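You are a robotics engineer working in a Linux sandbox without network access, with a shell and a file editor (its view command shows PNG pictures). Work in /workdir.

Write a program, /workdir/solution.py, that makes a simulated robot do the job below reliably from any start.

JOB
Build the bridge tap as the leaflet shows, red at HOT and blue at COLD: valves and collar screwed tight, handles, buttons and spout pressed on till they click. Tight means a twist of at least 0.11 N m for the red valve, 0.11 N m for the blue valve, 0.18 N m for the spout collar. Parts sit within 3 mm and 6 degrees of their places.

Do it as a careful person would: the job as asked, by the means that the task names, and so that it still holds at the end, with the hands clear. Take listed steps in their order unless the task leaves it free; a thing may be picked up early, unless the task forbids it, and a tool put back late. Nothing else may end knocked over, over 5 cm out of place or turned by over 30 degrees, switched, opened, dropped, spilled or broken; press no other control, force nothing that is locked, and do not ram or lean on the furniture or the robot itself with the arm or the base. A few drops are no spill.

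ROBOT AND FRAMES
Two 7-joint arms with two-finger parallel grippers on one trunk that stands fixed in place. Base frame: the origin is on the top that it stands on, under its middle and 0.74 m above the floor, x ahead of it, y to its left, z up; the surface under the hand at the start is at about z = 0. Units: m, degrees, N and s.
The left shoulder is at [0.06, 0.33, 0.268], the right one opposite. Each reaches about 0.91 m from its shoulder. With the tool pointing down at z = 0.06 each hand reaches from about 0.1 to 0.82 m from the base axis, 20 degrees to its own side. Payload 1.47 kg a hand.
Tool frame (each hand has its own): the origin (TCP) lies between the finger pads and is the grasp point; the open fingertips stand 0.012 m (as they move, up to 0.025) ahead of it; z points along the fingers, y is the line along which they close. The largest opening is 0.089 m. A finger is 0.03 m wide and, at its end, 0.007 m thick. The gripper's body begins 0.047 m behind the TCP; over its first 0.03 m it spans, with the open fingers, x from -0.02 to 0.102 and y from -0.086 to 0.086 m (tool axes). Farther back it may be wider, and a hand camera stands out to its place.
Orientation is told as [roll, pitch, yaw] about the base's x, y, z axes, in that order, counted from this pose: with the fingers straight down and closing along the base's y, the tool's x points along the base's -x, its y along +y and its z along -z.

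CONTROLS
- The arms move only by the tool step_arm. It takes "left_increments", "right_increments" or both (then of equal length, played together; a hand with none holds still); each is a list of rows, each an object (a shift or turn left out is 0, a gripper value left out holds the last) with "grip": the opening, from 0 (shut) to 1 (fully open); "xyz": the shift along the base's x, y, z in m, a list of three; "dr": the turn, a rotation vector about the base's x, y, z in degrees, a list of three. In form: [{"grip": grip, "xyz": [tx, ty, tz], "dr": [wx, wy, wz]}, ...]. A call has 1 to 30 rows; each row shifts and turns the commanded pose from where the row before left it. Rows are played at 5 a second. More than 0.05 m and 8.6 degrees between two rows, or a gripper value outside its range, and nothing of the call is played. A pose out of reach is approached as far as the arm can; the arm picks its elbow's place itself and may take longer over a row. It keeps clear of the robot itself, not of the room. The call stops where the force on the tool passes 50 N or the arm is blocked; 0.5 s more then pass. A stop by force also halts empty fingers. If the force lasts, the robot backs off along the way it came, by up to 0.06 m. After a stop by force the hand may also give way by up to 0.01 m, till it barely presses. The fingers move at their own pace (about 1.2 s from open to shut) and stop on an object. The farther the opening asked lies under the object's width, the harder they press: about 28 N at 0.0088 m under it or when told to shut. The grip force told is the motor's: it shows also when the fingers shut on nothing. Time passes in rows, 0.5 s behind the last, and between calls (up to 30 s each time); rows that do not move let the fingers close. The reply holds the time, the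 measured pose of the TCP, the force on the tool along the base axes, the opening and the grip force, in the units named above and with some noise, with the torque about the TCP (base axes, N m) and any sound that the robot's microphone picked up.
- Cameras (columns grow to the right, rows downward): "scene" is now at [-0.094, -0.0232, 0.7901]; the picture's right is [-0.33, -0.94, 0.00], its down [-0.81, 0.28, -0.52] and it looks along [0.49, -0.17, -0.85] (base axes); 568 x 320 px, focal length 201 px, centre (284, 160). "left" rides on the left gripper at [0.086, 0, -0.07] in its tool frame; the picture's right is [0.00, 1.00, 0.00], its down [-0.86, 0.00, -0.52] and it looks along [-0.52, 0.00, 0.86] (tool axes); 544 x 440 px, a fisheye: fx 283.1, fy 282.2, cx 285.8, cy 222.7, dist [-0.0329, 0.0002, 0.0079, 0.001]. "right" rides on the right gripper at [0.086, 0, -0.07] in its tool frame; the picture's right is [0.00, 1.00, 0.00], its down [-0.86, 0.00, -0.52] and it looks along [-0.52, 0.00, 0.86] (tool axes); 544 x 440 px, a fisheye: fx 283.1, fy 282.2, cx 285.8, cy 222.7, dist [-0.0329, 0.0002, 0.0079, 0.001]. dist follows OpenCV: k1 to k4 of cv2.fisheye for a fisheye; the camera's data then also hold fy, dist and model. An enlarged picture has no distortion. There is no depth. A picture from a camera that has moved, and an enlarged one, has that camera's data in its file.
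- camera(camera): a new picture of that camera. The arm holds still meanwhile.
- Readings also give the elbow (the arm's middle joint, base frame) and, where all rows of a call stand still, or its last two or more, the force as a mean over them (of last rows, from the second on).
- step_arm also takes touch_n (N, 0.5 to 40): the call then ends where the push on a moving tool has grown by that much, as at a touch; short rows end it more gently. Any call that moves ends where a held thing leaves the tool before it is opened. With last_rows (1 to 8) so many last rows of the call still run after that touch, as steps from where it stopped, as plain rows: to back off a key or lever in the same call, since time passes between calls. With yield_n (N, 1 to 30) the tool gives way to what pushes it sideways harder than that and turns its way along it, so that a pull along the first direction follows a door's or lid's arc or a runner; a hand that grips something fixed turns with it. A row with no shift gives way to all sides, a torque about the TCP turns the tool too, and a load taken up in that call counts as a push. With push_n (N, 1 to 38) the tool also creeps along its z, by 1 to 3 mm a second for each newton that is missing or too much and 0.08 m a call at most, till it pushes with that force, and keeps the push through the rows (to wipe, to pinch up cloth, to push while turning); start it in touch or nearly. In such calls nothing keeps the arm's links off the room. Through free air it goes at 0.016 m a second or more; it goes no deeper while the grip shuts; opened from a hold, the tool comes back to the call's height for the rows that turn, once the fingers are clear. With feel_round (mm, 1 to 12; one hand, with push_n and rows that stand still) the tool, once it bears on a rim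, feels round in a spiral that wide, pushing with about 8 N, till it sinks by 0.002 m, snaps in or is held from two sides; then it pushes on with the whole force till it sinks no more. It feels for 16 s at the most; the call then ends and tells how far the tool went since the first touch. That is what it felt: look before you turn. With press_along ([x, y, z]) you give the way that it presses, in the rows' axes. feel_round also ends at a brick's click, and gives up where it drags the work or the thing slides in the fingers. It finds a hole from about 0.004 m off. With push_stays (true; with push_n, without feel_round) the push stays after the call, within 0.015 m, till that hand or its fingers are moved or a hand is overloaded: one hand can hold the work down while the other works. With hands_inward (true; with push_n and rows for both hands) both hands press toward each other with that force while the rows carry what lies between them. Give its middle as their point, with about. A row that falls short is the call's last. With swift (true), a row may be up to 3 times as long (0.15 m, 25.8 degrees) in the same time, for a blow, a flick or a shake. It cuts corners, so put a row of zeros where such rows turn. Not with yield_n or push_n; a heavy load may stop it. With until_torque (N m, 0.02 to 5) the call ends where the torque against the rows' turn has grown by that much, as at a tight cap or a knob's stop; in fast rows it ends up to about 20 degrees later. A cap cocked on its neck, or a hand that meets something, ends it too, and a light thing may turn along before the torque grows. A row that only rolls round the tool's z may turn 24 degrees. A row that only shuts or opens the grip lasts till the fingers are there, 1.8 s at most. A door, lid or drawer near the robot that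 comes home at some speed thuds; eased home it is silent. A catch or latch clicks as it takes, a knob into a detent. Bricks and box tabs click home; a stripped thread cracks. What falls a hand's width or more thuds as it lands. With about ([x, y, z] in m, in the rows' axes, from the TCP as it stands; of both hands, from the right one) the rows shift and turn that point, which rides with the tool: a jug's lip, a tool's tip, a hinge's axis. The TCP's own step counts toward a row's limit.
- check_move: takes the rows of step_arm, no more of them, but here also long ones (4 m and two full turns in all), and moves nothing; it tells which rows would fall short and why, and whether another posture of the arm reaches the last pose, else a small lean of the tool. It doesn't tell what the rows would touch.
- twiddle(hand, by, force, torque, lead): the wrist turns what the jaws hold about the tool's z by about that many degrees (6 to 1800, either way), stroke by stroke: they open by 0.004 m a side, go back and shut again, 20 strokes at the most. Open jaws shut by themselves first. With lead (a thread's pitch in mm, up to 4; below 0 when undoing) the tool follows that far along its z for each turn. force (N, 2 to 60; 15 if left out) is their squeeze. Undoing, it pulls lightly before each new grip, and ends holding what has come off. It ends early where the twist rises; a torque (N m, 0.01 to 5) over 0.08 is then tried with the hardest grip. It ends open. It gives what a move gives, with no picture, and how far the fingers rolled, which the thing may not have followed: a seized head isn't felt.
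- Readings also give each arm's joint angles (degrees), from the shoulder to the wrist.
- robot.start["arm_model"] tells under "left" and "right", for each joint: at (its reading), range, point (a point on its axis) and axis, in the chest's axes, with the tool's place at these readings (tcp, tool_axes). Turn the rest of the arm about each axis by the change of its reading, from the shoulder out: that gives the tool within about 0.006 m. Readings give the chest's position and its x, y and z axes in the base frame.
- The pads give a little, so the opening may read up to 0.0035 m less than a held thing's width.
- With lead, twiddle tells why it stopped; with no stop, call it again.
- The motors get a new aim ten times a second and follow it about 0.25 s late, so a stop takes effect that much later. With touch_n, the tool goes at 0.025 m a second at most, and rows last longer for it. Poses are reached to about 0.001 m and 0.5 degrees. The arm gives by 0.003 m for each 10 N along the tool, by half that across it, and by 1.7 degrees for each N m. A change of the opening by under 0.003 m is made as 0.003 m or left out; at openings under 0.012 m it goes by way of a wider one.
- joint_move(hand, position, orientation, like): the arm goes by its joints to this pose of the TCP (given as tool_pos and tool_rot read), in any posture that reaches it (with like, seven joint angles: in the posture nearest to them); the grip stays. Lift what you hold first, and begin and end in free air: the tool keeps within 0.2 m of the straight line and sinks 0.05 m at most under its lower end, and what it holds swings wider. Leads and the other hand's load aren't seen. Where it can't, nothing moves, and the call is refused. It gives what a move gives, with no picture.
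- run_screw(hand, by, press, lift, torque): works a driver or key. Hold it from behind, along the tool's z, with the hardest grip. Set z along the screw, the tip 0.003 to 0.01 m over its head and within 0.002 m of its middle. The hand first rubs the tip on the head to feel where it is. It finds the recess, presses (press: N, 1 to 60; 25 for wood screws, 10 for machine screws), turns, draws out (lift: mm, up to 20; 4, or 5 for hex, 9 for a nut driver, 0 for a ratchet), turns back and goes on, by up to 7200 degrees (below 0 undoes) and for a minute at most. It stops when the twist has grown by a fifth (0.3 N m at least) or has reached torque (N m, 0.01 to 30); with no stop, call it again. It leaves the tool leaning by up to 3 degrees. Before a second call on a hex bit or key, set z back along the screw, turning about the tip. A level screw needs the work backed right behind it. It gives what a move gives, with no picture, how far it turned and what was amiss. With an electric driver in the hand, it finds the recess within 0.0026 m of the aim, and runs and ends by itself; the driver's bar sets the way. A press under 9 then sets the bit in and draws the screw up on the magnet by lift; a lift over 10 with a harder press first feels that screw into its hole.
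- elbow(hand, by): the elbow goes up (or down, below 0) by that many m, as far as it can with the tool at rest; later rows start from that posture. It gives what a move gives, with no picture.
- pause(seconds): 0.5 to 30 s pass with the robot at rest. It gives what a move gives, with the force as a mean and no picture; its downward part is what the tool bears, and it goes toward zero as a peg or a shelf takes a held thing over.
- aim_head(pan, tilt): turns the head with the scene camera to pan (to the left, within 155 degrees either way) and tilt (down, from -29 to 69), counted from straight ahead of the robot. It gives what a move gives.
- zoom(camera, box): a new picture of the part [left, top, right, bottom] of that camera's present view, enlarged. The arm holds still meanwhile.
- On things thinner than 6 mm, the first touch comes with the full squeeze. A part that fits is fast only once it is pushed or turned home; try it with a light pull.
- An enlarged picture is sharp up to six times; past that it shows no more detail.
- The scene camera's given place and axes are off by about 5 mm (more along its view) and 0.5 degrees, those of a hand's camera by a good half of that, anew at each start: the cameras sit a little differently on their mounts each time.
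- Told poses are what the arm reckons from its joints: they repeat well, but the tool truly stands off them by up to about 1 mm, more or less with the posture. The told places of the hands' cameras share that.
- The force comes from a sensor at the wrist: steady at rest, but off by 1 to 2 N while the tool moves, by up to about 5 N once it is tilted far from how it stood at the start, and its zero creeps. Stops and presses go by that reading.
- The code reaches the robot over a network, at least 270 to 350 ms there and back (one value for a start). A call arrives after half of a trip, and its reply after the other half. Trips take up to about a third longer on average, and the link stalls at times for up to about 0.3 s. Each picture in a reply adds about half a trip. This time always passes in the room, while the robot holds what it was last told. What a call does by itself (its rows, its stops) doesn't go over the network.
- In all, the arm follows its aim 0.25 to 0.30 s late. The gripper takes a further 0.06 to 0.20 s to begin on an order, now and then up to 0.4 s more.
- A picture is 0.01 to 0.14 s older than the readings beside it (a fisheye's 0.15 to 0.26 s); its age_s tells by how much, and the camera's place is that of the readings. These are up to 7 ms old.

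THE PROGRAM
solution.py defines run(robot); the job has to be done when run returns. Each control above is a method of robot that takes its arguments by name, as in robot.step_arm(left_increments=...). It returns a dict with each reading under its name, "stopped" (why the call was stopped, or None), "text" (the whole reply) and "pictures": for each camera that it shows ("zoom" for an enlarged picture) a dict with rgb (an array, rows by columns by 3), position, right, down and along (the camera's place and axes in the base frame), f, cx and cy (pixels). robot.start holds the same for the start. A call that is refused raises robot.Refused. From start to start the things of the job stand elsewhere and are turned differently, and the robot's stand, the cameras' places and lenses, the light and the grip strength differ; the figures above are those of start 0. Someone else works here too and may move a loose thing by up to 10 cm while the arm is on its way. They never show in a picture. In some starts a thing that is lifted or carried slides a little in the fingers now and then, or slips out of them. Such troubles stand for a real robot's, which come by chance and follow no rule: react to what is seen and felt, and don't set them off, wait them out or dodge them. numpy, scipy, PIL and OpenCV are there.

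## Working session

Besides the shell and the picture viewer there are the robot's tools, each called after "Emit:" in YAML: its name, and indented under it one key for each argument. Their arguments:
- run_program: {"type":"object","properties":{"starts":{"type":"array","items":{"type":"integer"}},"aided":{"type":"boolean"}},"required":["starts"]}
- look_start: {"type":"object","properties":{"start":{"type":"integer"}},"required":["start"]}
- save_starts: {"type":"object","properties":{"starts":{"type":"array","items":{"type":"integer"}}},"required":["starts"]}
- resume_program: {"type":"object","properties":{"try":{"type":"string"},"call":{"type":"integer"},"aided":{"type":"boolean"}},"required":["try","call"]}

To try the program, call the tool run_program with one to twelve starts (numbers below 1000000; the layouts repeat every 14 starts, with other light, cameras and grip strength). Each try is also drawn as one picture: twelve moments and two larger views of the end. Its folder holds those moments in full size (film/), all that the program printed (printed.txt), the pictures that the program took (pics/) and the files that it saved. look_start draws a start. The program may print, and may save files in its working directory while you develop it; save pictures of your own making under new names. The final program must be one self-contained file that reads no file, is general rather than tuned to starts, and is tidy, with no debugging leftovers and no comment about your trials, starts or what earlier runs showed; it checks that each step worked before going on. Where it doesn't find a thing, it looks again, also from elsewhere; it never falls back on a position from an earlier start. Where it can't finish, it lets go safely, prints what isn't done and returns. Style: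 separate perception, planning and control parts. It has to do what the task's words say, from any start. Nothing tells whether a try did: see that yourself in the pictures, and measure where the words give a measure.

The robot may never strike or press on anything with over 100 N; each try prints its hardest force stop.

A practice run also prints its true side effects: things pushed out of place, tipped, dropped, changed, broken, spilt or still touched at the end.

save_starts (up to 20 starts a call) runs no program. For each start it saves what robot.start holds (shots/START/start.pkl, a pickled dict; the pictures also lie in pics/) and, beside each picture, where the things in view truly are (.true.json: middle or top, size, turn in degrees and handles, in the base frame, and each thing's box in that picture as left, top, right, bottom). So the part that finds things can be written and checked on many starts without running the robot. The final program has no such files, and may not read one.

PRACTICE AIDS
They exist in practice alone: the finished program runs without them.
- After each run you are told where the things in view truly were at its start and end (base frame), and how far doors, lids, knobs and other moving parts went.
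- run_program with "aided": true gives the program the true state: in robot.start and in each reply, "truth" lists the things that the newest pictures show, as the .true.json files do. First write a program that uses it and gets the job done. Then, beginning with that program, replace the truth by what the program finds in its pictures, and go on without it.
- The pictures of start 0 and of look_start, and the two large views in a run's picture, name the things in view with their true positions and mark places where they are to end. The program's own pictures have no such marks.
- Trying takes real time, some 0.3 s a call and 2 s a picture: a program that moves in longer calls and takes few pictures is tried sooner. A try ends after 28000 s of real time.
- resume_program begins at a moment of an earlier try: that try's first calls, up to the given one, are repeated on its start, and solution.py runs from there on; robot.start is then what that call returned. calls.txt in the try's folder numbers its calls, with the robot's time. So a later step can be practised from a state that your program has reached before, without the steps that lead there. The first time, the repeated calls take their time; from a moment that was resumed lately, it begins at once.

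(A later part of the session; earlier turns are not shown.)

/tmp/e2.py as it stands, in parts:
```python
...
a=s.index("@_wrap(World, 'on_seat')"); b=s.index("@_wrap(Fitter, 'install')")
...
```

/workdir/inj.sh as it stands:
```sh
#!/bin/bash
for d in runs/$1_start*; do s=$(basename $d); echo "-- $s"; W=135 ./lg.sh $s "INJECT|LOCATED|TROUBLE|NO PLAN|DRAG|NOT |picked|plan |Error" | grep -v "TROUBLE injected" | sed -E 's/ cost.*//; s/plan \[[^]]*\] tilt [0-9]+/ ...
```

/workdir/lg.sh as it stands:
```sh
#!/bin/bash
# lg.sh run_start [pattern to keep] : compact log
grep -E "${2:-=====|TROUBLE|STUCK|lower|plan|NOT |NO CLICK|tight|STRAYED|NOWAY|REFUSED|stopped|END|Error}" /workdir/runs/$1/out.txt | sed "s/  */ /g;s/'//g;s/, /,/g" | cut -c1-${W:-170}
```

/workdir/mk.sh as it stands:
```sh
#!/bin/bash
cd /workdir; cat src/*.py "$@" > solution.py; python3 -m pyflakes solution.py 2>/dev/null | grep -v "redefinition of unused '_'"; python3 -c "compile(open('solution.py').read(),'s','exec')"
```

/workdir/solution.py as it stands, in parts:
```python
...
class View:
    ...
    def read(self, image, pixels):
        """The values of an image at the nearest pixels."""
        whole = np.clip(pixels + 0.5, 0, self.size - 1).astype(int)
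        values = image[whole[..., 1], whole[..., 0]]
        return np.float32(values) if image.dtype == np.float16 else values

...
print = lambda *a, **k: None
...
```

Emit:
run_program:
  starts: [1,2,3]
  aided: true

```text
start 1: the program ran to its end; ended at 1704 s after 767 calls; force stops 0; side effects: none; picture: runs/053_start1/film.png
truly, at the start (base frame, m): valve shroud middle [0.108, -0.185, 0.016], turned 39.0 degrees; valve shroud middle [0.371, -0.097, 0.016], turned 42.0 degrees; nylon bush middle [0.535, -0.325, 0.013], turned 41.0 degrees; red valve middle [0.113, 0.092, 0.012], turned -107.0 degrees; cross handle middle [0.226, 0.371, 0.011], turned -83.0 degrees; red index button middle [0.299, 0.042, 0.008], turned -1.0 degrees; blue valve middle [0.115, 0.192, 0.012], turned -179.0 degrees; cross handle middle [0.379, 0.111, 0.011], turned 74.0 degrees; blue index button middle [0.291, 0.095, 0.008], turned -177.0 degrees; spout collar middle [0.305, -0.199, 0.013], turned 147.0 degrees; swan neck spout middle [0.219, -0.471, 0.092], turned -35.0 degrees; leaflet middle [0.573, 0.011, 0.133], turned -81.0 degrees; spout block middle [0.231, -0.453, 0.02], turned -35.0 degrees; valve block middle [0.2, 0.2, 0.01], turned -90.0 degrees
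truly, at the end (base frame, m): valve shroud middle [0.108, -0.185, 0.016], turned 39.0 degrees; valve shroud middle [0.406, -0.155, 0.016], turned 120.0 degrees; nylon bush middle [0.346, -0.335, 0.013], turned 88.0 degrees; red valve middle [0.113, 0.092, 0.012], turned -107.0 degrees; cross handle middle [0.226, 0.371, 0.011], turned -83.0 degrees; red index button middle [0.375, -0.046, 0.008], turned 5.0 degrees; blue valve middle [0.115, 0.192, 0.012], turned -179.0 degrees; cross handle middle [0.379, 0.111, 0.011], turned 74.0 degrees; blue index button middle [0.291, 0.095, 0.008], turned -177.0 degrees; spout collar middle [0.355, -0.245, 0.013], turned -132.0 degrees; swan neck spout middle [0.219, -0.471, 0.092], turned -35.0 degrees; leaflet middle [0.576, 0.012, 0.133], turned -81.0 degrees; valve block middle [0.2, 0.2, 0.01], turned -90.0 degrees; spout block middle [0.231, -0.453, 0.02], turned -35.0 degrees

start 2: the program ran to its end; ended at 2180 s after 959 calls; force stops 0; side effects: none; picture: runs/053_start2/film.png
truly, at the start (base frame, m): valve shroud middle [0.189, -0.573, 0.016], turned 59.0 degrees; valve shroud middle [0.388, -0.447, 0.016], turned 158.0 degrees; nylon bush middle [0.188, -0.452, 0.013], turned 63.0 degrees; red valve middle [0.12, 0.01, 0.012], turned -49.0 degrees; cross handle middle [0.203, 0.194, 0.011], turned 30.0 degrees; red index button middle [0.396, -0.056, 0.008], turned 78.0 degrees; blue valve middle [0.18, 0.077, 0.012], turned 78.0 degrees; cross handle middle [0.382, 0.031, 0.011], turned 180.0 degrees; blue index button middle [0.28, -0.018, 0.008], turned -91.0 degrees; spout collar middle [0.307, -0.355, 0.013], turned -40.0 degrees; swan neck spout middle [0.32, -0.667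, 0.092], turned 29.0 degrees; spout block middle [0.309, -0.648, 0.02], turned 29.0 degrees; valve block middle [0.202, 0.005, 0.01], turned -100.0 degrees; leaflet middle [0.57, -0.151, 0.133], turned -92.0 degrees
truly, at the end (base frame, m): valve shroud middle [0.365, -0.156, 0.016], turned -17.0 degrees; valve shroud middle [0.388, -0.447, 0.016], turned 158.0 degrees; nylon bush middle [0.326, -0.075, 0.013], turned 30.0 degrees; red valve middle [0.12, 0.01, 0.012], turned -49.0 degrees; cross handle middle [0.203, 0.194, 0.011], turned 30.0 degrees; red index button middle [0.375, -0.276, 0.008], turned -68.0 degrees; blue valve middle [0.18, 0.077, 0.012], turned 78.0 degrees; cross handle middle [0.382, 0.031, 0.011], turned 180.0 degrees; blue index button middle [0.28, -0.018, 0.008], turned -91.0 degrees; spout collar middle [0.474, 0.005, 0.023], turned -103.0 degrees; swan neck spout middle [0.32, -0.667, 0.092], turned 29.0 degrees; leaflet middle [0.574, -0.152, 0.133], turned -92.0 degrees; valve block middle [0.202, 0.005, 0.01], turned -100.0 degrees; spout block middle [0.309, -0.648, 0.02], turned 29.0 degrees

start 3: the program ran to its end; ended at 1241 s after 610 calls; force stops 0; side effects: none; picture: runs/053_start3/film.png
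truly, at the start (base frame, m): valve shroud middle [0.39, -0.142, 0.016], turned -138.0 degrees; valve shroud middle [0.599, -0.341, 0.016], turned 57.0 degrees; nylon bush middle [0.421, -0.445, 0.013], turned -55.0 degrees; red valve middle [0.223, -0.179, 0.012], turned 111.0 degrees; cross handle middle [0.028, -0.208, 0.011], turned 84.0 degrees; red index button middle [0.314, -0.072, 0.008], turned -61.0 degrees; blue valve middle [0.141, -0.056, 0.012], turned 37.0 degrees; cross handle middle [0.171, 0.032, 0.011], turned 55.0 degrees; blue index button middle [0.213, -0.066, 0.008], turned 149.0 degrees; spout collar middle [0.52, -0.412, 0.013], turned -120.0 degrees; swan neck spout middle [0.618, -0.562, 0.092], turned 23.0 degrees; leaflet middle [0.575, -0.031, 0.133], turned -28.0 degrees; valve block middle [0.133, -0.108, 0.01], turned -32.0 degrees
truly, at the end (base frame, m): valve shroud middle [0.346, -0.142, 0.016], turned 16.0 degrees; valve shroud middle [0.655, -0.424, 0.016], turned 54.0 degrees; nylon bush middle [0.388, -0.524, 0.013], turned 19.0 degrees; red valve middle [0.223, -0.179, 0.012], turned 111.0 degrees; cross handle middle [0.028, -0.208, 0.011], turned 84.0 degrees; red index button middle [0.305, -0.467, 0.008], turned -12.0 degrees; blue valve middle [0.141, -0.056, 0.012], turned 37.0 degrees; cross handle middle [0.171, 0.032, 0.011], turned 55.0 degrees; blue index button middle [0.213, -0.066, 0.008], turned 149.0 degrees; spout collar middle [0.459, -0.199, 0.013], turned 54.0 degrees; swan neck spout middle [0.618, -0.562, 0.092], turned 23.0 degrees; spout block middle [0.609, -0.542, 0.02], turned 23.0 degrees; valve block middle [0.133, -0.108, 0.01], turned -32.0 degrees
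```

```bash
cd /workdir && ./inj.sh 053 | cut -c1-420
```

```text
-- 053_start1
plan right direct;picked 0.0367 28.2;
INJ leaflet 50 [463.7 29.0 23.3];L tilt 115 truth ([1.8 -1.6 0.2],114);plan right direct;picked 0.0359 28.1;
INJ tap 136 [306.1 -41.2 21.9];L tilt 180 truth None;plan left RELAY>90;picked 0.0359 27.0;L tilt 93 truth ([0.9 0.1 -0.9],90);plan right direct;picked 0.0359 28.1;TROUBLE [_run,do,bring] call 207;plan right direct;picked 0.0292 27.6;
INJ tap 50 [298.4 -28.2 16.0];L tilt 81 truth ([1.8 -0.8 -0.4],81);plan right direct;picked 0.03 27.9;
INJ tap 50 [218.2 -213.9 15.8];L tilt 81 truth ([-0.3 -0.4 -0.4],81);plan left direct;picked 0.0288 28.0;TROUBLE [_run,do,bring] call 347;plan left direct;picked 0.0416 27.9;
INJ leaflet 50 [491.3 -123.0 23.7];L None truth ([469.7 -20.2 3.1],50);L None truth ([8.2 -5.1 -0.3],50);L None truth ([358.6 -63.1 3.1],50);TROUBLE the spout collar was not found;L tilt 45 truth ([2.8 0.1 0.3],50);plan right direct;picked 0.0407 26.8;
INJ tap 50 [302.6 -18.5 24.3];L tilt 25 truth ([3.4 1.8 3.7],51);plan right direct;NOT THERE;L tilt 45 truth ([-0.1 -0.2 0.3],51);plan left direct;picked 0.0412 27.6;TROUBLE [_run,do,bring] call 650;plan left direct;picked 0.0189 27.5;
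INJ nothing 44 [375.4 -44.5 7.6];L tilt 0 truth ([0.2 0.6 0.3],0);plan left direct;picked 0.0189 28.0;
INJ nothing 44 [375.1 -45.0 7.4];L tilt 0 truth ([0.2 -0.1 0.3],0);plan left direct;picked 0.0189 27.9;TROUBLE [_run,do,bring] call 765;
-- 053_start2
plan right direct;picked 0.0364 28.2;
INJ tap 50 [256.0 -421.2 23.9];L tilt 93 truth ([-0.1 -0.7 0.1],90);plan right direct;picked 0.0364 28.2;
INJ leaflet 44 [469.3 -22.2 23.9];L tilt 0 truth ([-0.5 -1.8 0.5],0);plan left direct;picked 0.0364 27.9;TROUBLE [_run,do,bring] call 180;plan right RELAY>0;picked 0.0288 28.0;plan right direct;picked 0.0295 27.6;
INJ tap 50 [256.9 -87.9 25.0];L tilt 81 truth ([-0.4 -1.3 -0.4],81);plan right direct;NOT THERE;L tilt 81 truth ([-0.1 -1.1 -0.4],81);plan left direct;picked 0.0288 27.4;
INJ nothing 50 [324.9 -74.9 16.5];L tilt 0 truth ([1.1 -0.9 0.5],0);plan right direct;picked 0.03 27.7;TROUBLE [_run,do,bring] call 377;plan left direct;picked 0.0412 27.7;
INJ leaflet 50 [460.2 -313.1 23.7];L None truth ([2.8 -0.8 0.3],51);L None truth ([-3.0 1.2 11.3],51);L None truth ([211.4 -25.4 -26.4],51);L tilt 25 truth ([2.1 6.4 11.4],51);plan right RELAY>25;picked 0.0416 28.0;L tilt 0 truth ([-0.8 -1.8 0.3],0);plan right direct;picked 0.042 28.0;
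INJ leaflet 50 [472.3 5.2 24.1];L None truth ([50.7 230.1 2.1],45);L None truth ([106.3 289.5 2.1],45);TROUBLE the spout collar was not found;L None truth ([337.1 312.4 2.1],45);TROUBLE GIVE UP;TROUBLE [_run,do] call 819;plan left direct;picked 0.0188 27.4;
INJ nothing 44 [395.3 -75.5 7.6];L tilt 0 truth ([1.3 0.3 0.3],0);plan left direct;picked 0.0188 28.0;
INJ nothing 44 [375.3 -275.2 8.0];L tilt 0 truth ([0.2 -1.2 0.3],0);plan left direct;picked 0.0188 27.9;TROUBLE [_run,do,bring] call 957;
-- 053_start3
plan right direct;NOT THERE;plan left direct;picked 0.0365 27.5;
INJ leaflet 50 [391.4 -52.1 24.3];L tilt 93 truth ([-0.7 0.8 0.1],90);plan left direct;picked 0.036 28.3;
INJ tap 44 [336.8 -193.4 30.4];L tilt 0 truth ([1.0 0.1 0.5],0);plan left direct;picked 0.0365 27.9;TROUBLE [_run,do,bring] call 174;plan right direct;picked 0.0287 28.0;
INJ tap 50 [374.8 -429.1 15.7];L tilt 81 truth ([1.1 0.6 -0.4],81);plan right direct;picked 0.0287 28.0;
INJ nothing 136 [288.9 -566.0 16.6];L tilt 0 truth ([0.1 -0.1 0.5],0);plan right direct;picked 0.0299 28.0;TROUBLE [_run,do,bring] call 307;plan right direct;picked 0.042 27.8;
INJ leaflet 50 [646.9 -186.2 24.1];L tilt 115 truth ([1.2 1.5 -0.3],50);plan right RELAY>90;picked 0.042 26.5;L tilt 90 truth ([0.3 0.2 -0.9],90);plan right direct;picked 0.0403 28.2;
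INJ tap 44 [407.4 -260.3 23.5];L tilt 0 truth ([0.7 -0.2 0.3],0);plan right direct;picked 0.0409 27.0;TROUBLE [_run,do,bring] call 477;plan left direct;picked 0.0188 28.2;
INJ nothing 50 [543.3 -284.0 10.1];L tilt 48 truth ([0.6 1.2 0.3],49);plan right direct;picked 0.0191 28.0;
INJ nothing 136 [544.0 -283.6 11.7];L tilt 48 truth ([0.1 0.0 0.3],49);plan right direct;picked 0.0188 27.8;TROUBLE [_run,do,bring] call 608;
```

```bash
cd /workdir && cat t70.py; cat rp.py; W=150 ./lg.sh 053_start2 "INJECT|LOCATED|TROUBLE|reconsider|view|look" | sed -n '/472.3/,$p' | head -50; sed -n 284,352p src/d_zfind.py
```

```text
import glob,json,sys,numpy as np,cv2
run=sys.argv[1]; P=np.array(list(map(float,sys.argv[2:5]))); after=int(sys.argv[5])
L=[]
for f in glob.glob(f'runs/{run}/pics/*_zoom.json'):
    n=int(f.split('/')[-1].split('_')[0])
    if n<after: continue
    j=json.load(open(f)); d=P-np.array(j['position'])
    z=d@np.array(j['along'])
    if z<0.02: continue
    F=j.get('f') or j.get('fx')
    u=j['cx']+F*(d@np.array(j['right']))/z; v=j['cy']+F*(d@np.array(j['down']))/z
    im=None
    L.append((F/z,n,u,v,f,np.round(j['position'],2)))
L.sort(key=lambda t:-t[0]); T=[]
for s,n,u,v,f,p in L:
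    im=cv2.imread(f.replace('.json','.png'))
    if not(20<u<im.shape[1]-20 and 20<v<im.shape[0]-20): continue
    k=3000/s
    M=np.array([[k,0,150-k*u],[0,k,150-k*v]])
    t=cv2.warpAffine(im,M,(300,300)); cv2.putText(t,f'{n} {int(s)}',(3,14),0,0.5,(0,0,255),1); T.append(t); print(n,int(s),p,end='; ')
    if len(T)==12: break
while len(T)<12: T.append(np.zeros((300,300,3),np.uint8))
cv2.imwrite('m.png',np.vstack([np.hstack(T[i:i+4]) for i in (0,4,8)]))
"""offline replay of a run's views"""
import glob,pickle,numpy as np,cv2,sys,os,re
from PIL import Image
from dev import *
S=load()
KINDS={k.name:k for k in S.BLOCKS+S.PARTS+(S.TAP,S.LEAFLET)}
class Run:
    def __init__(s,name):
        s.dir=sorted(glob.glob('/workdir/runs/*%s'%name))[-1] if not os.path.isdir('/workdir/runs/'+name) else '/workdir/runs/'+name
        d=pickle.load(open(s.dir+'/log.pkl','rb')); s.meta={v['id']:v for v in d['views']}; s.events=d['events']
        s.pics=sorted(glob.glob(s.dir+'/pics/*_zoom.png'),key=lambda f:int(os.path.basename(f).split('_')[0]))
    def rgb(s,i):
        f=s.dir+'/v%03d.jpg'%i
        return np.array(Image.open(f if os.path.exists(f) else s.pics[i-1]).convert('RGB'))
    def view(s,i):
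        if isinstance(i,tuple): return S.stitched([s.view(k) for k in i])
        m=s.meta[i]
        v=S.View(dict(rgb=s.rgb(i),f=m['f'],cx=m['cx'],cy=m['cy']),m['camera'],m['body'],[(S.fingers_shape(m['gap']),m['tool'])]); v.id=i
        return v
    def event(s,kind,view):
        return next(e for e in s.events if e['kind']==kind and (e['view']==view or isinstance(e['view'],tuple) and view in e['view']))
def thing(p): return S.Thing(KINDS[p[0]],p[1].copy(),p[2])
def world(d):
    w=S.World(np.array([[0.06,0.33,0],[0.06,-0.33,0]])); w.table=S.Table(d['table'][0],*(2*d['table'][1])); w.tap=d['tap'] and thing(d['tap']); w.leaflet=d['leaflet'] and thing(d['leaflet']); w.hot=d['hot']
    w.loose=[thing(p) for p in d['loose']]; w.mounted={S.SEATS[k]:thing(p) for k,p in d['mounted'].items()}; w.fallen={KINDS[n] for n in d['fallen']}
    return w
def montage(ims,cols,out='m.png',size=544):
    ims=[cv2.resize(i,(size,size),interpolation=cv2.INTER_AREA) if i.shape[:2]!=(size,size) else i for i in ims]
    while len(ims)%cols: ims.append(np.zeros_like(ims[0]))
    cv2.imwrite(out,np.vstack([np.hstack(ims[k:k+cols]) for k in range(0,len(ims),cols)]))
def show(r,i,overlay=True):
    ev=[e for e in r.events if e['view']==i or isinstance(e['view'],tuple) and i in e['view']]
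    v=r.view(ev[0]['view'] if ev else i); im=draw(S,v,[],gamma=0.8); held=[]
    for e in ev if overlay else []:
        if e['kind']=='held':
            t,sh=S.in_fingers(v,thing(e['thing']),v.screens[0][1]); held=[t.screen]; draw(S,v,[t.screen],col=(255,255,0),im=im)
        if e['kind']=='align':
            w=world(e['world']); seat=S.SEATS[e['seat']]; sc=[(seat.kind.shape,p) for p in e['screens']]
            z,_=w.align(v,seat,sc); bb=[(t.kind.shape,S.raised(t.place,z)) for t in w.built]; draw(S,v,bb,bb+sc,im=im)
        if e['kind']=='on_seat':
            w=world(e['world']); t=w.on_seat(v,S.SEATS[e['seat']],e['rise']); draw(S,v,[t.screen] if t else [],[x.screen for x in w.built],col=(255,0,255),im=im)
        if e['kind']=='update':
            w=world(e['world']); draw(S,v,[t.screen for t in w.loose],col=(0,0,255),im=im); won=w.update(v); draw(S,v,[t.screen for t in won+w.fixed],im=im)
    cv2.putText(im,str(i),(5,20),0,0.7,(0,255,255),2)
    return im
if __name__=='__main__':
    a=sys.argv[1:]; plain='-p' in a; a=[x for x in a if x!='-p']; ims=[]
    for x in a:
        if not x.isdigit(): r=Run(x)
        else: ims.append(show(r,int(x),not plain))
    montage(ims,min(3,len(ims)) if len(ims)!=4 else 2)
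1328.7 INJECT leaflet 50 [472.3 5.2 24.1]
1328.7 TROUBLE injected [do,bring] call 590
1343.3 view 121 2.5s cross handle 1.61,red button 1.87,blue button 1.82,nylon bush 0.55,valve shroud 1.47 | missing [spout collar]
1357.1 view (122,123,124,125) 5.9s valve block 1.78,spout block 0.50,valve shroud 1.86,valve shroud 1.78,cross handle 1.58,cross handle 1.57,nylon bus
1374.1 view 126 1.5s spout 1.56 | missing [spout collar]
1386.3 view (127,128,129,130) 7.2s valve block 1.69,valve shroud 1.79,cross handle 1.57,cross handle 1.56,valve shroud 1.54,red button 1.88,red valve 
1408.2 view (131,132,133,134) 7.3s spout 1.62,spout collar(fallen) 0.70 | missing 
1427.5 view 135 1.5s valve shroud 1.83,valve shroud 1.70,red button 1.74 | missing [spout collar]
1460.8 reconsider [136,137,138] spout collar tilt 90 -> None 6.3s
1460.8 LOCATED None truth ([50.7 230.1 2.1],45)
1471.7 view 139 2.2s valve shroud 1.82,red button 1.82,nylon bush 1.72 | missing [spout collar]
1481.0 view (140,141,142,143) 12.3s valve shroud 1.87,valve shroud 1.81,cross handle 1.62,red button 1.83,blue button 1.76,nylon bush 1.69 | missing [
1503.3 view (144,145,146,147) 8.2s valve block 1.77,valve shroud 1.84,cross handle 1.68,cross handle 1.58,blue valve 1.69,red button 1.85,nylon bush 1
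1518.7 view 148 3.5s valve shroud 1.81 | missing [spout collar]
1542.8 reconsider [149,150,151] spout collar tilt 90 -> None 9.0s
1542.8 LOCATED None truth ([106.3 289.5 2.1],45)
1558.7 view (152,153,154,155) 16.1s valve shroud 1.81,valve shroud 0.71,red button 1.84,nylon bush 1.70 | missing [spout collar]
1582.6 view 156 5.5s valve shroud 1.80 | missing [spout collar]
1592.9 view 157 4.2s valve shroud 1.85 | missing [spout collar]
1605.0 view (158,159,160,161) 11.7s spout block 1.58,valve shroud 1.84 | missing [spout collar]
1605.0 TROUBLE the spout collar was not found [do,bring,locate] call 714
1628.9 view 162 1.5s valve shroud 1.80,valve shroud 0.56 | missing [spout collar]
1638.2 view (163,164,165,166) 9.3s valve block 1.76,valve shroud 1.85,valve shroud 0.44,cross handle 1.59,nylon bush 1.91,cross handle 1.56,red button
1657.3 view 167 3.2s valve shroud 1.85 | missing [spout collar]
1670.4 view (168,169,170,171) 9.9s spout 1.60 | missing [spout collar]
1691.7 view (172,173,174,175) 11.2s valve block 1.85,valve shroud 1.82,valve shroud 1.75,cross handle 1.59,cross handle 1.54,blue valve 1.62,nylon bus
1712.8 view (176,177,178,179) 13.2s valve shroud 1.78,cross handle 1.59,red button 1.87,nylon bush 1.69,valve shroud 1.46,cross handle 0.32 | missing 
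1736.2 view 180 2.5s valve block 1.61,cross handle 1.58,blue valve 1.66,red valve 0.50 | missing [spout collar,blue index button]
1750.6 view (181,182,183,184) 11.7s valve shroud 1.80 | missing [spout collar,blue index button]
1773.5 view 185 1.6s valve block 0.61,red valve 1.68,blue valve 1.69 | missing [spout collar,blue index button]
1781.4 view 186 1.4s valve block 1.84,red valve 1.65,blue valve 1.65 | missing [spout collar,blue index button]
1793.6 view (187,188,189,190) 7.0s spout block 1.63,spout 1.62,valve shroud 1.81,spout collar(fallen) 0.70 | missing [blue index button]
1811.2 view 191 7.2s | missing [spout collar,blue index button]
1836.6 reconsider [192,193,194] spout collar tilt 90 -> None 7.3s
1836.6 LOCATED None truth ([337.1 312.4 2.1],45)
1849.0 view 195 1.1s | missing [spout collar,blue index button]
1862.5 view (196,197,198,199) 14.8s valve shroud 1.81,valve shroud 1.80,red button 1.85 | missing [red valve,spout collar,blue index button]
1862.5 TROUBLE GIVE UP
1862.5 TROUBLE [_run,do] call 819
1888.8 view 200 2.3s valve shroud 1.83,cross handle 1.59,red button 1.90,nylon bush 1.82,spout collar(fallen) 0.70 | missing [red valve,blue index but
1913.9 view 201 6.6s cross handle 0.39,red button 1.82,spout collar(fallen) 0.70,nylon bush(fallen) 0.70 | missing [red valve,blue index button]
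1962.4 INJECT nothing 44 [395.3 -75.5 7.6]
1962.4 TROUBLE injected [do,bring] call 852
1974.0 view 205 3.2s valve shroud 1.85,cross handle 1.60,nylon bush 1.88,red button 1.90,blue button 1.75,valve shroud 0.43 | missing [red valve]
1981.7 view 206 3.4s valve shroud 1.85,cross handle 1.60,red button 1.89,nylon bush 1.82,blue button 1.75,spout collar 0.70 | missing [red valve]
2006.8 reconsider [207,208,209] red index button tilt 0 -> (tilt 0,[393.7 -76.3 7.8],1.50) 9.5s
2006.8 LOCATED tilt 0 truth ([1.3 0.3 0.3],0)
2023.2 reconsider [210] red index button tilt 0 -> (tilt 0,[393.8 -76.0 7.8],1.50) 0.4s
2079.1 INJECT nothing 44 [375.3 -275.2 8.0]
2079.1 TROUBLE injected [do,bring] call 904
    if kind is SPOUT and usual(guess):
        yield [refined([evidence.view], guess, evidence.things, (0.004,)) for evidence in evidences]
    foot = near * (1, 1, 0) + UP * floor_under(near[None], kind, False, evidences[0].things)
    for tilt, roll in rests:
        things = [Thing(kind, shifted(T, foot - apply(T, kind.shape.middle) * (1, 1, 0)))
                  for T in rest_poses(kind, tilt, roll, 10)]
        found = [[slid(evidence, thing, 0.01 + kind.shape.radius / 8) for evidence in evidences] for thing in things]
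        gains = np.array([sum(gain for _, gain in row) for row in found])
        peaks = np.flatnonzero((gains >= np.roll(gains, 1)) & (gains >= np.roll(gains, -1)))
        for k in peaks[np.argsort(-gains[peaks])][:3]:
            yield [snapped(evidence, thing) for evidence, (thing, _) in zip(evidences, found[k])]


def best_pose(evidences, guess, rests):
    """Of the likely poses the one that the views bear out best: its merit, how each view has it, and their ratings."""
    options = [(things, [rate(*pair) for pair in zip(evidences, things)])
               for things in likely_poses(evidences, guess, rests)]
    return max(((sum(rating.merit for rating in ratings), things, ratings) for things, ratings in options),
               key=lambda option: option[0])


def examined(evidences, thing):
    """A thing that may have fallen, as it rests by views from several sides; or None if they do not bear it out."""
    kind = thing.kind
    merit, things, ratings = best_pose(evidences, thing, kind.rests + kind.falls)
    if kind.leans and (len(evidences) > 1 or not ratings[0].good):
        propped_up = best_pose(evidences, thing, kind.leans)
        if propped_up[0] > 1.2 * merit:
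            _, things, ratings = propped_up
    good = [(evidence.view.eye, one) for evidence, one, rating in zip(evidences, things, ratings) if rating.fair]
    if not good:
        return None
    middle = np.mean([one.middle for _, one in good], axis=0)
    across = np.array([np.eye(3) - np.outer(*[unit(one.middle - eye)] * 2) for eye, one in good])
    crossing = np.linalg.solve(across.sum(0) + 0.01 * np.eye(3),
                               sum(A @ (one.middle - middle) for A, (_, one) in zip(across, good)))
    best = things[np.argmax([rating.merit for rating in ratings])]
    return Thing(thing.kind, shifted(best.place, middle + crossing * (abs(crossing[2]) > 0.004) - best.middle), 1.5)


def strays(evidence, kind, table):
    """A fallen thing of a kind, found by its edges where its colour is left unexplained; as a list of one or none."""
    tried = []
    for _, guess in sightings([evidence], kind, kind.rests + kind.falls, table, evidence.things):
        if len(tried) < 4 and all(apart(guess.middle, point) > 0.01 for point in tried):
            tried.append(guess.middle)
            thing = examined([evidence], guess)
            if thing and rate(evidence, thing).good:
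                thing.trust = 0.7
                evidence.add(thing)
                return [thing]
    return []


def labelled(views, tap):
    """The tap's pose with its labels on the -x side, and the sign of y at HOT; 0 if they cannot be read."""
    spots = np.array(list(itertools.product(np.linspace(-7, 7, 6), np.linspace(-18, 18, 12), [0]))) * MM
    readings = []
    for T, hot in itertools.product((tap.place, tap.place @ turned(UP, 180)), (1, -1)):
        score = 0.0
        for view, (side, colour) in itertools.product(views, ((hot, "red"), (-hot, "blue"))):
            points = apply(T, spots + LABEL * (1, side, 1))
            pixels = view.project(points[unhidden(view, points, [tap.screen])])
            score += view.read(view.likeness, pixels)[:, COLOURS.index(colour)].sum() / len(spots)
        readings.append((score, T, hot))
    second, best = sorted(readings, key=lambda reading: reading[0])[-2:]
    return best[1], best[2] * (best[0] > 0.25 + 2 * second[0])
```

```bash
cd /workdir && cat src/i_crew.py
```

```text
class Crew:
    """Moves the two arms through the world, one at a time while the other waits, and looks at things."""

    def __init__(self, robot):
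        self.link, self.rng = Link(robot), np.random.default_rng(0)
        self.hands, scene = self.link.hands, robot.start["pictures"]["scene"]
        view = View(scene, camera_pose(scene), np.vstack([hand.spheres for hand in self.hands]))
        view.ground = tone_at_mast(view)
        self.world = World(np.array([hand.arm.shoulder * (1, 1, 0) for hand in self.hands]))
        self.world.learn_table(view)
        self.calibrated, self.hints, self.cells = set(), [], PLANE[::4, ::4].reshape(-1, 3)
        self.interest = handiness(self.world.table, self.cells)
        self.berths = {hand: self.berth_for(hand) for hand in self.hands}

    def berth_for(self, hand):
        return plan_berth(self.space(hand, FULL_GAP, hand.other.spheres), hand.joints, self.world.table)

    def space(self, hand, gap, other=None, load=None, without=None):
        """The free space of a hand; unless its spheres are given, the other arm is taken to be at its berth."""
        other = hand.other.arm.spheres(self.berths[hand.other], hand.other.gap) if other is None else other
        return Space(hand.arm, other, self.world.blocks(without), gap, load, -1.0 if self.world.leaflet else 0.27)

    def travel(self, hand, posture):
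        load = cover_of(*hand.load.screen) if hand.load else None
        for hop in (0.9, 0.5, 0.3, 0.2):
            route = self.space(hand, hand.gap, hand.other.spheres, load).route(hand.joints, posture, self.rng)
            if route is None:
                break
            with contextlib.suppress(Refusal):
                if hand.follow(route, hop):
                    return
        raise NoWay(f"the {hand.side} arm found no way")

    def parked(self, hand):
        return np.linalg.norm(hand.spheres - hand.arm.spheres(self.berths[hand], hand.gap), axis=1).max() < 0.07

    def park(self, hand):
        """Takes an arm to its berth, or to a new one if the way there is barred by now."""
        if not self.parked(hand):
            try:
                self.travel(hand, self.berths[hand])
            except NoWay:
                self.berths[hand] = self.berth_for(hand)
                self.travel(hand, self.berths[hand])

    def send(self, hand, posture, gap=None):
        """Gets the other arm out of the way, sets the fingers and takes an arm to a posture."""
        self.park(hand.other)
        if gap is not None and gap < hand.gap:
            hand.grip(gap)
        self.travel(hand, posture)
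        if gap is not None and gap > hand.gap + 0.002:
            hand.grip(gap)

    def visit(self, chains, gap, without=None):
        """Takes the hand that does it best to the start of one of these chains of tool poses; gives both."""
        plans = [(hand, *self.space(hand, gap, without=without).postures(chains, hand.joints)) for hand in self.hands]
        hand, postures, costs = min(plans, key=lambda plan: plan[2].min())
        if not np.isfinite(costs).any():
            raise NoWay("neither hand can get to the work")
        self.send(hand, postures[costs.argmin()], gap)
        return hand, chains[costs.argmin()]

    def go_looking(self, hands, eyes, cells, interest):
        """Takes one of the hands to where it sees most of interest; gives it and the cells in sight, or Nones."""
        screens, options = Obstacles(blocks_of(self.world.fixed) + MAST.blocks), []
        for hand in hands:
            space = self.space(hand, LOOKING_GAP)
            gain, posture, seen = best_lookout(space, hand.joints, screens, eyes, cells, interest)
            options.append((gain * (0.9 if self.parked(hand) else 1), hand, posture, seen))
        for gain, hand, posture, seen in sorted(options, key=lambda option: -option[0]):
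            with contextlib.suppress(NoWay):
                if gain > 0:
                    self.send(hand, posture, LOOKING_GAP)
                    if hand not in self.calibrated and hand.calibrate():
                        self.calibrated.add(hand)
                    return hand, seen
        return None, None

    def look_wide(self, hands, height):
        """A view of the part of the table that has been seen least, or None."""
        world, on = self.world, self.world.table.inside(self.cells) > 0.02
        hand, seen = self.go_looking(hands, world.table.cells(0.14) + UP * height, self.cells[on], self.interest[on])
        self.interest[on] *= self.rng.uniform(0.1, 1, on.sum()) if hand is None else 1 - 0.9 * seen
        self.interest = np.minimum(self.interest / self.interest[on].max(), 1)
        view = hand and hand.look_about()
        if view and world.learn_ground(view):
            world.learn_table(view)
            return view
        return None

    def look_near(self, hands, point, radius, offsets):
        """A view of what is within a radius of a point on the table, from one of these offsets; or None."""
        foot = point * (1, 1, 0)
        cells = np.array([foot] + [foot + share * radius * level(way) for share in (0.15, 0.33, 0.65)
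                                   for way in range(0, 360, 60)])
        hand, seen = self.go_looking(hands, point + offsets, cells, np.repeat((4.0, 1.5, 0.7, 0.3), (1, 6, 6, 6)))
        return hand.look(point, radius) if hand and seen[0] else None

    def inspect(self, point):
        """The loose things that are seen around a point from near by."""
        ring = np.array([level(way) for way in self.rng.uniform(0, 60) + np.arange(0, 360, 60)])
        for height, reach in ((0.29, 0.06), (0.4, 0.15)):
            view = self.look_near(self.hands, point, 0.14, reach * ring + UP * height)
            if view:
                return self.world.update(view)
        return []

    def look_round(self, point, radius):
        """Views of what is within a radius of a point on the table, from up to three sides."""
        views = []
        for side in self.rng.uniform(0, 120) + np.array([0, 120, 240]):
            offsets = np.array([(height + radius) * (UP + 0.55 * level(side + off))
                                for height in (0.15, 0.24) for off in (0, -35, 35)])
            views.append(self.look_near(self.hands, point, radius, offsets))
        return [view for view in views if view]

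    def read_labels(self):
        """Looks at the four corners of the tap's base, where its labels may be."""
        world, turn = self.world, self.rng.uniform(0, 60)
        corners = apply(world.tap.place, [LABEL * (x, y, 1) for x in (-1, 1) for y in (-1, 1)])
        eyes = np.array([corners.mean(0) + UP * 0.42 + 0.05 * level(turn + 60 * k) for k in range(6)])
        hand, _ = self.go_looking(self.hands, eyes, corners, np.ones(4))
        view = hand and hand.look(corners.mean(0), 0.2)
        if view and world.learn_ground(view):
            world.read_labels([view])

    def survey(self):
        """Finds the tap, the leaflet and as many of the other things as can be found."""
        world, views = self.world, []
        for count in range(8):
            view = self.look_wide([self.hands[count]] if count < 2 else self.hands, 0.5)
            if view:
                views = views[-2:] + [view]
            if world.tap is None and count >= 1:
                world.find_fixtures(views)
            while world.tap and views:
                world.update(views.pop(0))
            if world.tap and not world.hot:
                self.read_labels()
            if world.hot and (count >= 3 or not world.missing()):
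                break
        if not world.hot:
            raise Trouble("the tap with its labels was not found")
        if not world.known(SPOUT):
            with contextlib.suppress(Trouble):
                self.locate(SPOUT, looks=3)

    def wonder_about(self, point):
        """Makes the next search go to the surroundings of a point first."""
        self.hints = [point * (1, 1, 0)]
        self.interest = 0.05 + np.exp(-(np.linalg.norm(self.cells - point * (1, 1, 0), axis=1) / 0.2) ** 2)

    def verify(self, thing):
        """A thing as it is seen from near by, and from several sides if it may have fallen; or None."""
        found = [new for new in self.inspect(thing.middle) if new.kind is thing.kind]
        best = max(found, key=lambda new: new.trust - 4 * apart(new.middle, thing.middle), default=None)
        if not self.world.upset(thing):
            return best
        best = best or thing
        return self.world.reconsider(self.look_round(best.middle, thing.kind.shape.radius + 0.035), best)

    def locate(self, kind, choice=0, looks=14):
        """A loose thing of a kind, freshly seen from near by."""
        world, checked = self.world, []
        for count in range(looks):
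            known = world.known(kind)
            hints = self.hints + [thing.middle for thing in world.loose if thing.kind is kind.bed or thing.trust < 1]
            hints = [hint for hint in hints if all(apart(hint, point) > 0.05 for point in checked)]
            if known:
                thing = known[choice % len(known) if known[-1].trust > 1 else 0]
                found = self.verify(thing)
                if found:
                    self.hints = []
                    return found
                self.wonder_about(thing.middle)
                thing.trust -= 1
                if thing.trust < -0.5:
                    world.forget(thing)
            elif hints and count % 3 != 1:
                checked.append(hints[0])
                self.inspect(hints[0])
            else:
                view = self.look_wide(self.hands, 0.5 if count < 5 else 0.36)
                if count >= 4:
                    world.fallen.add(kind)
                if view:
                    world.update(view)
        raise Trouble(f"the {kind.name} was not found")
```

```bash
cd /workdir && export OMP_NUM_THREADS=1 OPENBLAS_NUM_THREADS=1 && python3 t70.py 053_start2 0.474 0.005 0.023 590
```

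```text
925 1772 [ 0.34 -0.09  0.29]; 655 1734 [0.46 0.06 0.29]; 929 1720 [ 0.33 -0.07  0.3 ]; 889 1690 [ 0.34 -0.04  0.3 ]; 881 1448 [ 0.2  -0.25  0.36]; 810 1021 [0.2  0.03 0.5 ]; 788 1021 [ 0.33 -0.11  0.5 ]; 663 1020 [ 0.48 -0.11  0.5 ]; 
```

View /workdir/m.png

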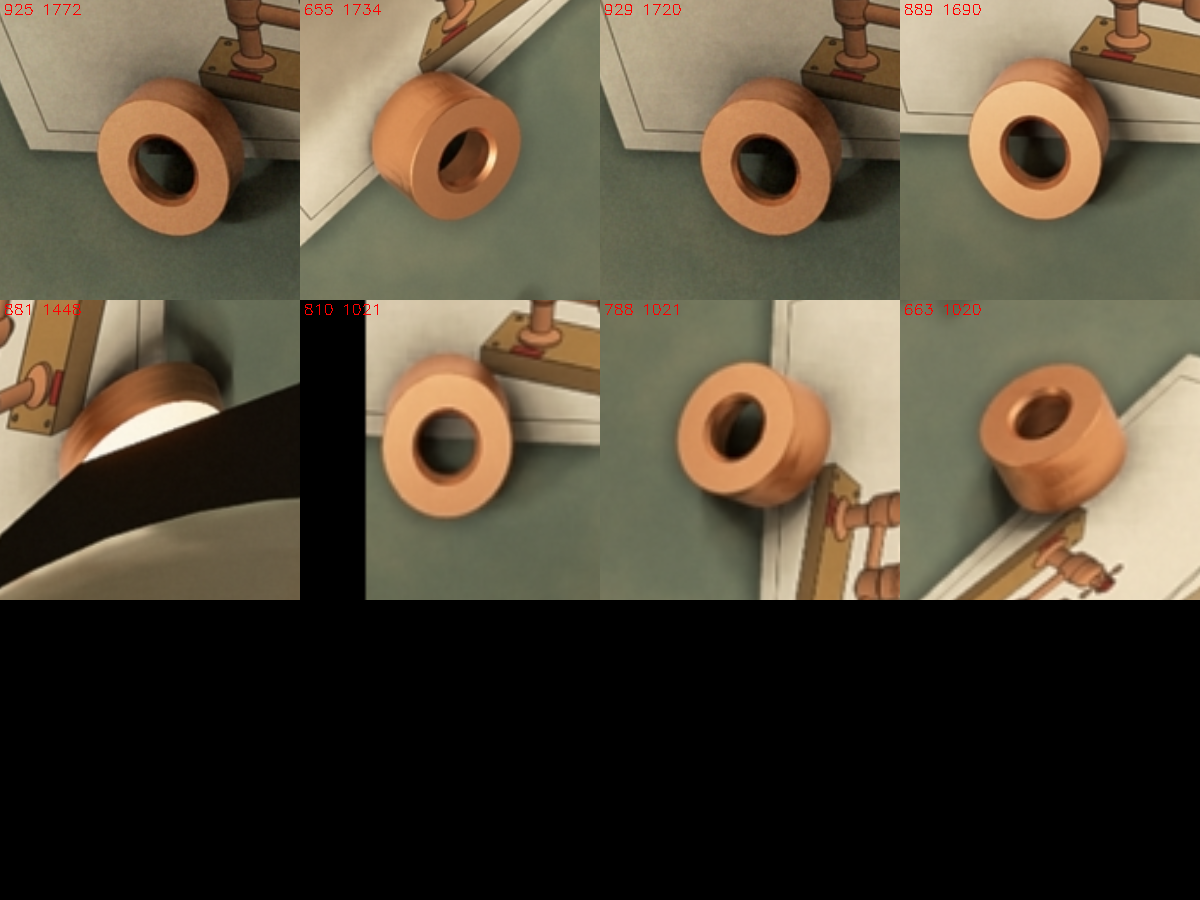

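```bash
cd /workdir && cp -r src src_ctx15 && ./mk.sh && awk 'length>120' solution.py | wc -l && wc -l solution.py && cat > /tmp/chk.py <<'E'
import ast,re,collections
s=open('/workdir/solution.py').read(); t=ast.parse(s)
words=collections.Counter(re.findall(r'[A-Za-z_]\w*',s))
names=[n.name for n in ast.walk(t) if isinstance(n,(ast.FunctionDef,ast.ClassDef))]
for n in t.body:
    if isinstance(n,ast.Assign):
        names+=[x.id for tg in n.targets for x in ast.walk(tg) if isinstance(x,ast.Name)]
    if isinstance(n,(ast.Import,ast.ImportFrom)): names+=[(a.asname or a.name).split('.')[0] for a in n.names]
print('unused:',[n for n in names if words[n]<2 and not n.startswith('__')])
print('io:',re.findall(r'.*\b(?:open\(|pickle|truth|imwrite|np\.save|np\.load).*',s))
print('prints:',len(re.findall(r'\bprint\(',s)))
E
python3 /tmp/chk.py; grep -n "print(" solution.py; cp solution.py solution_plain_054.py
```

```text
0
3110 solution.py
unused: []
io: []
prints: 3
2816:                print(f"Setback with the {self.seat.name}: {trouble}.")
3105:        print("The tap is built.")
3107:        print(f"Stopped because {trouble}. Not done: {', '.join(seat.name for seat in todo)}.")
```

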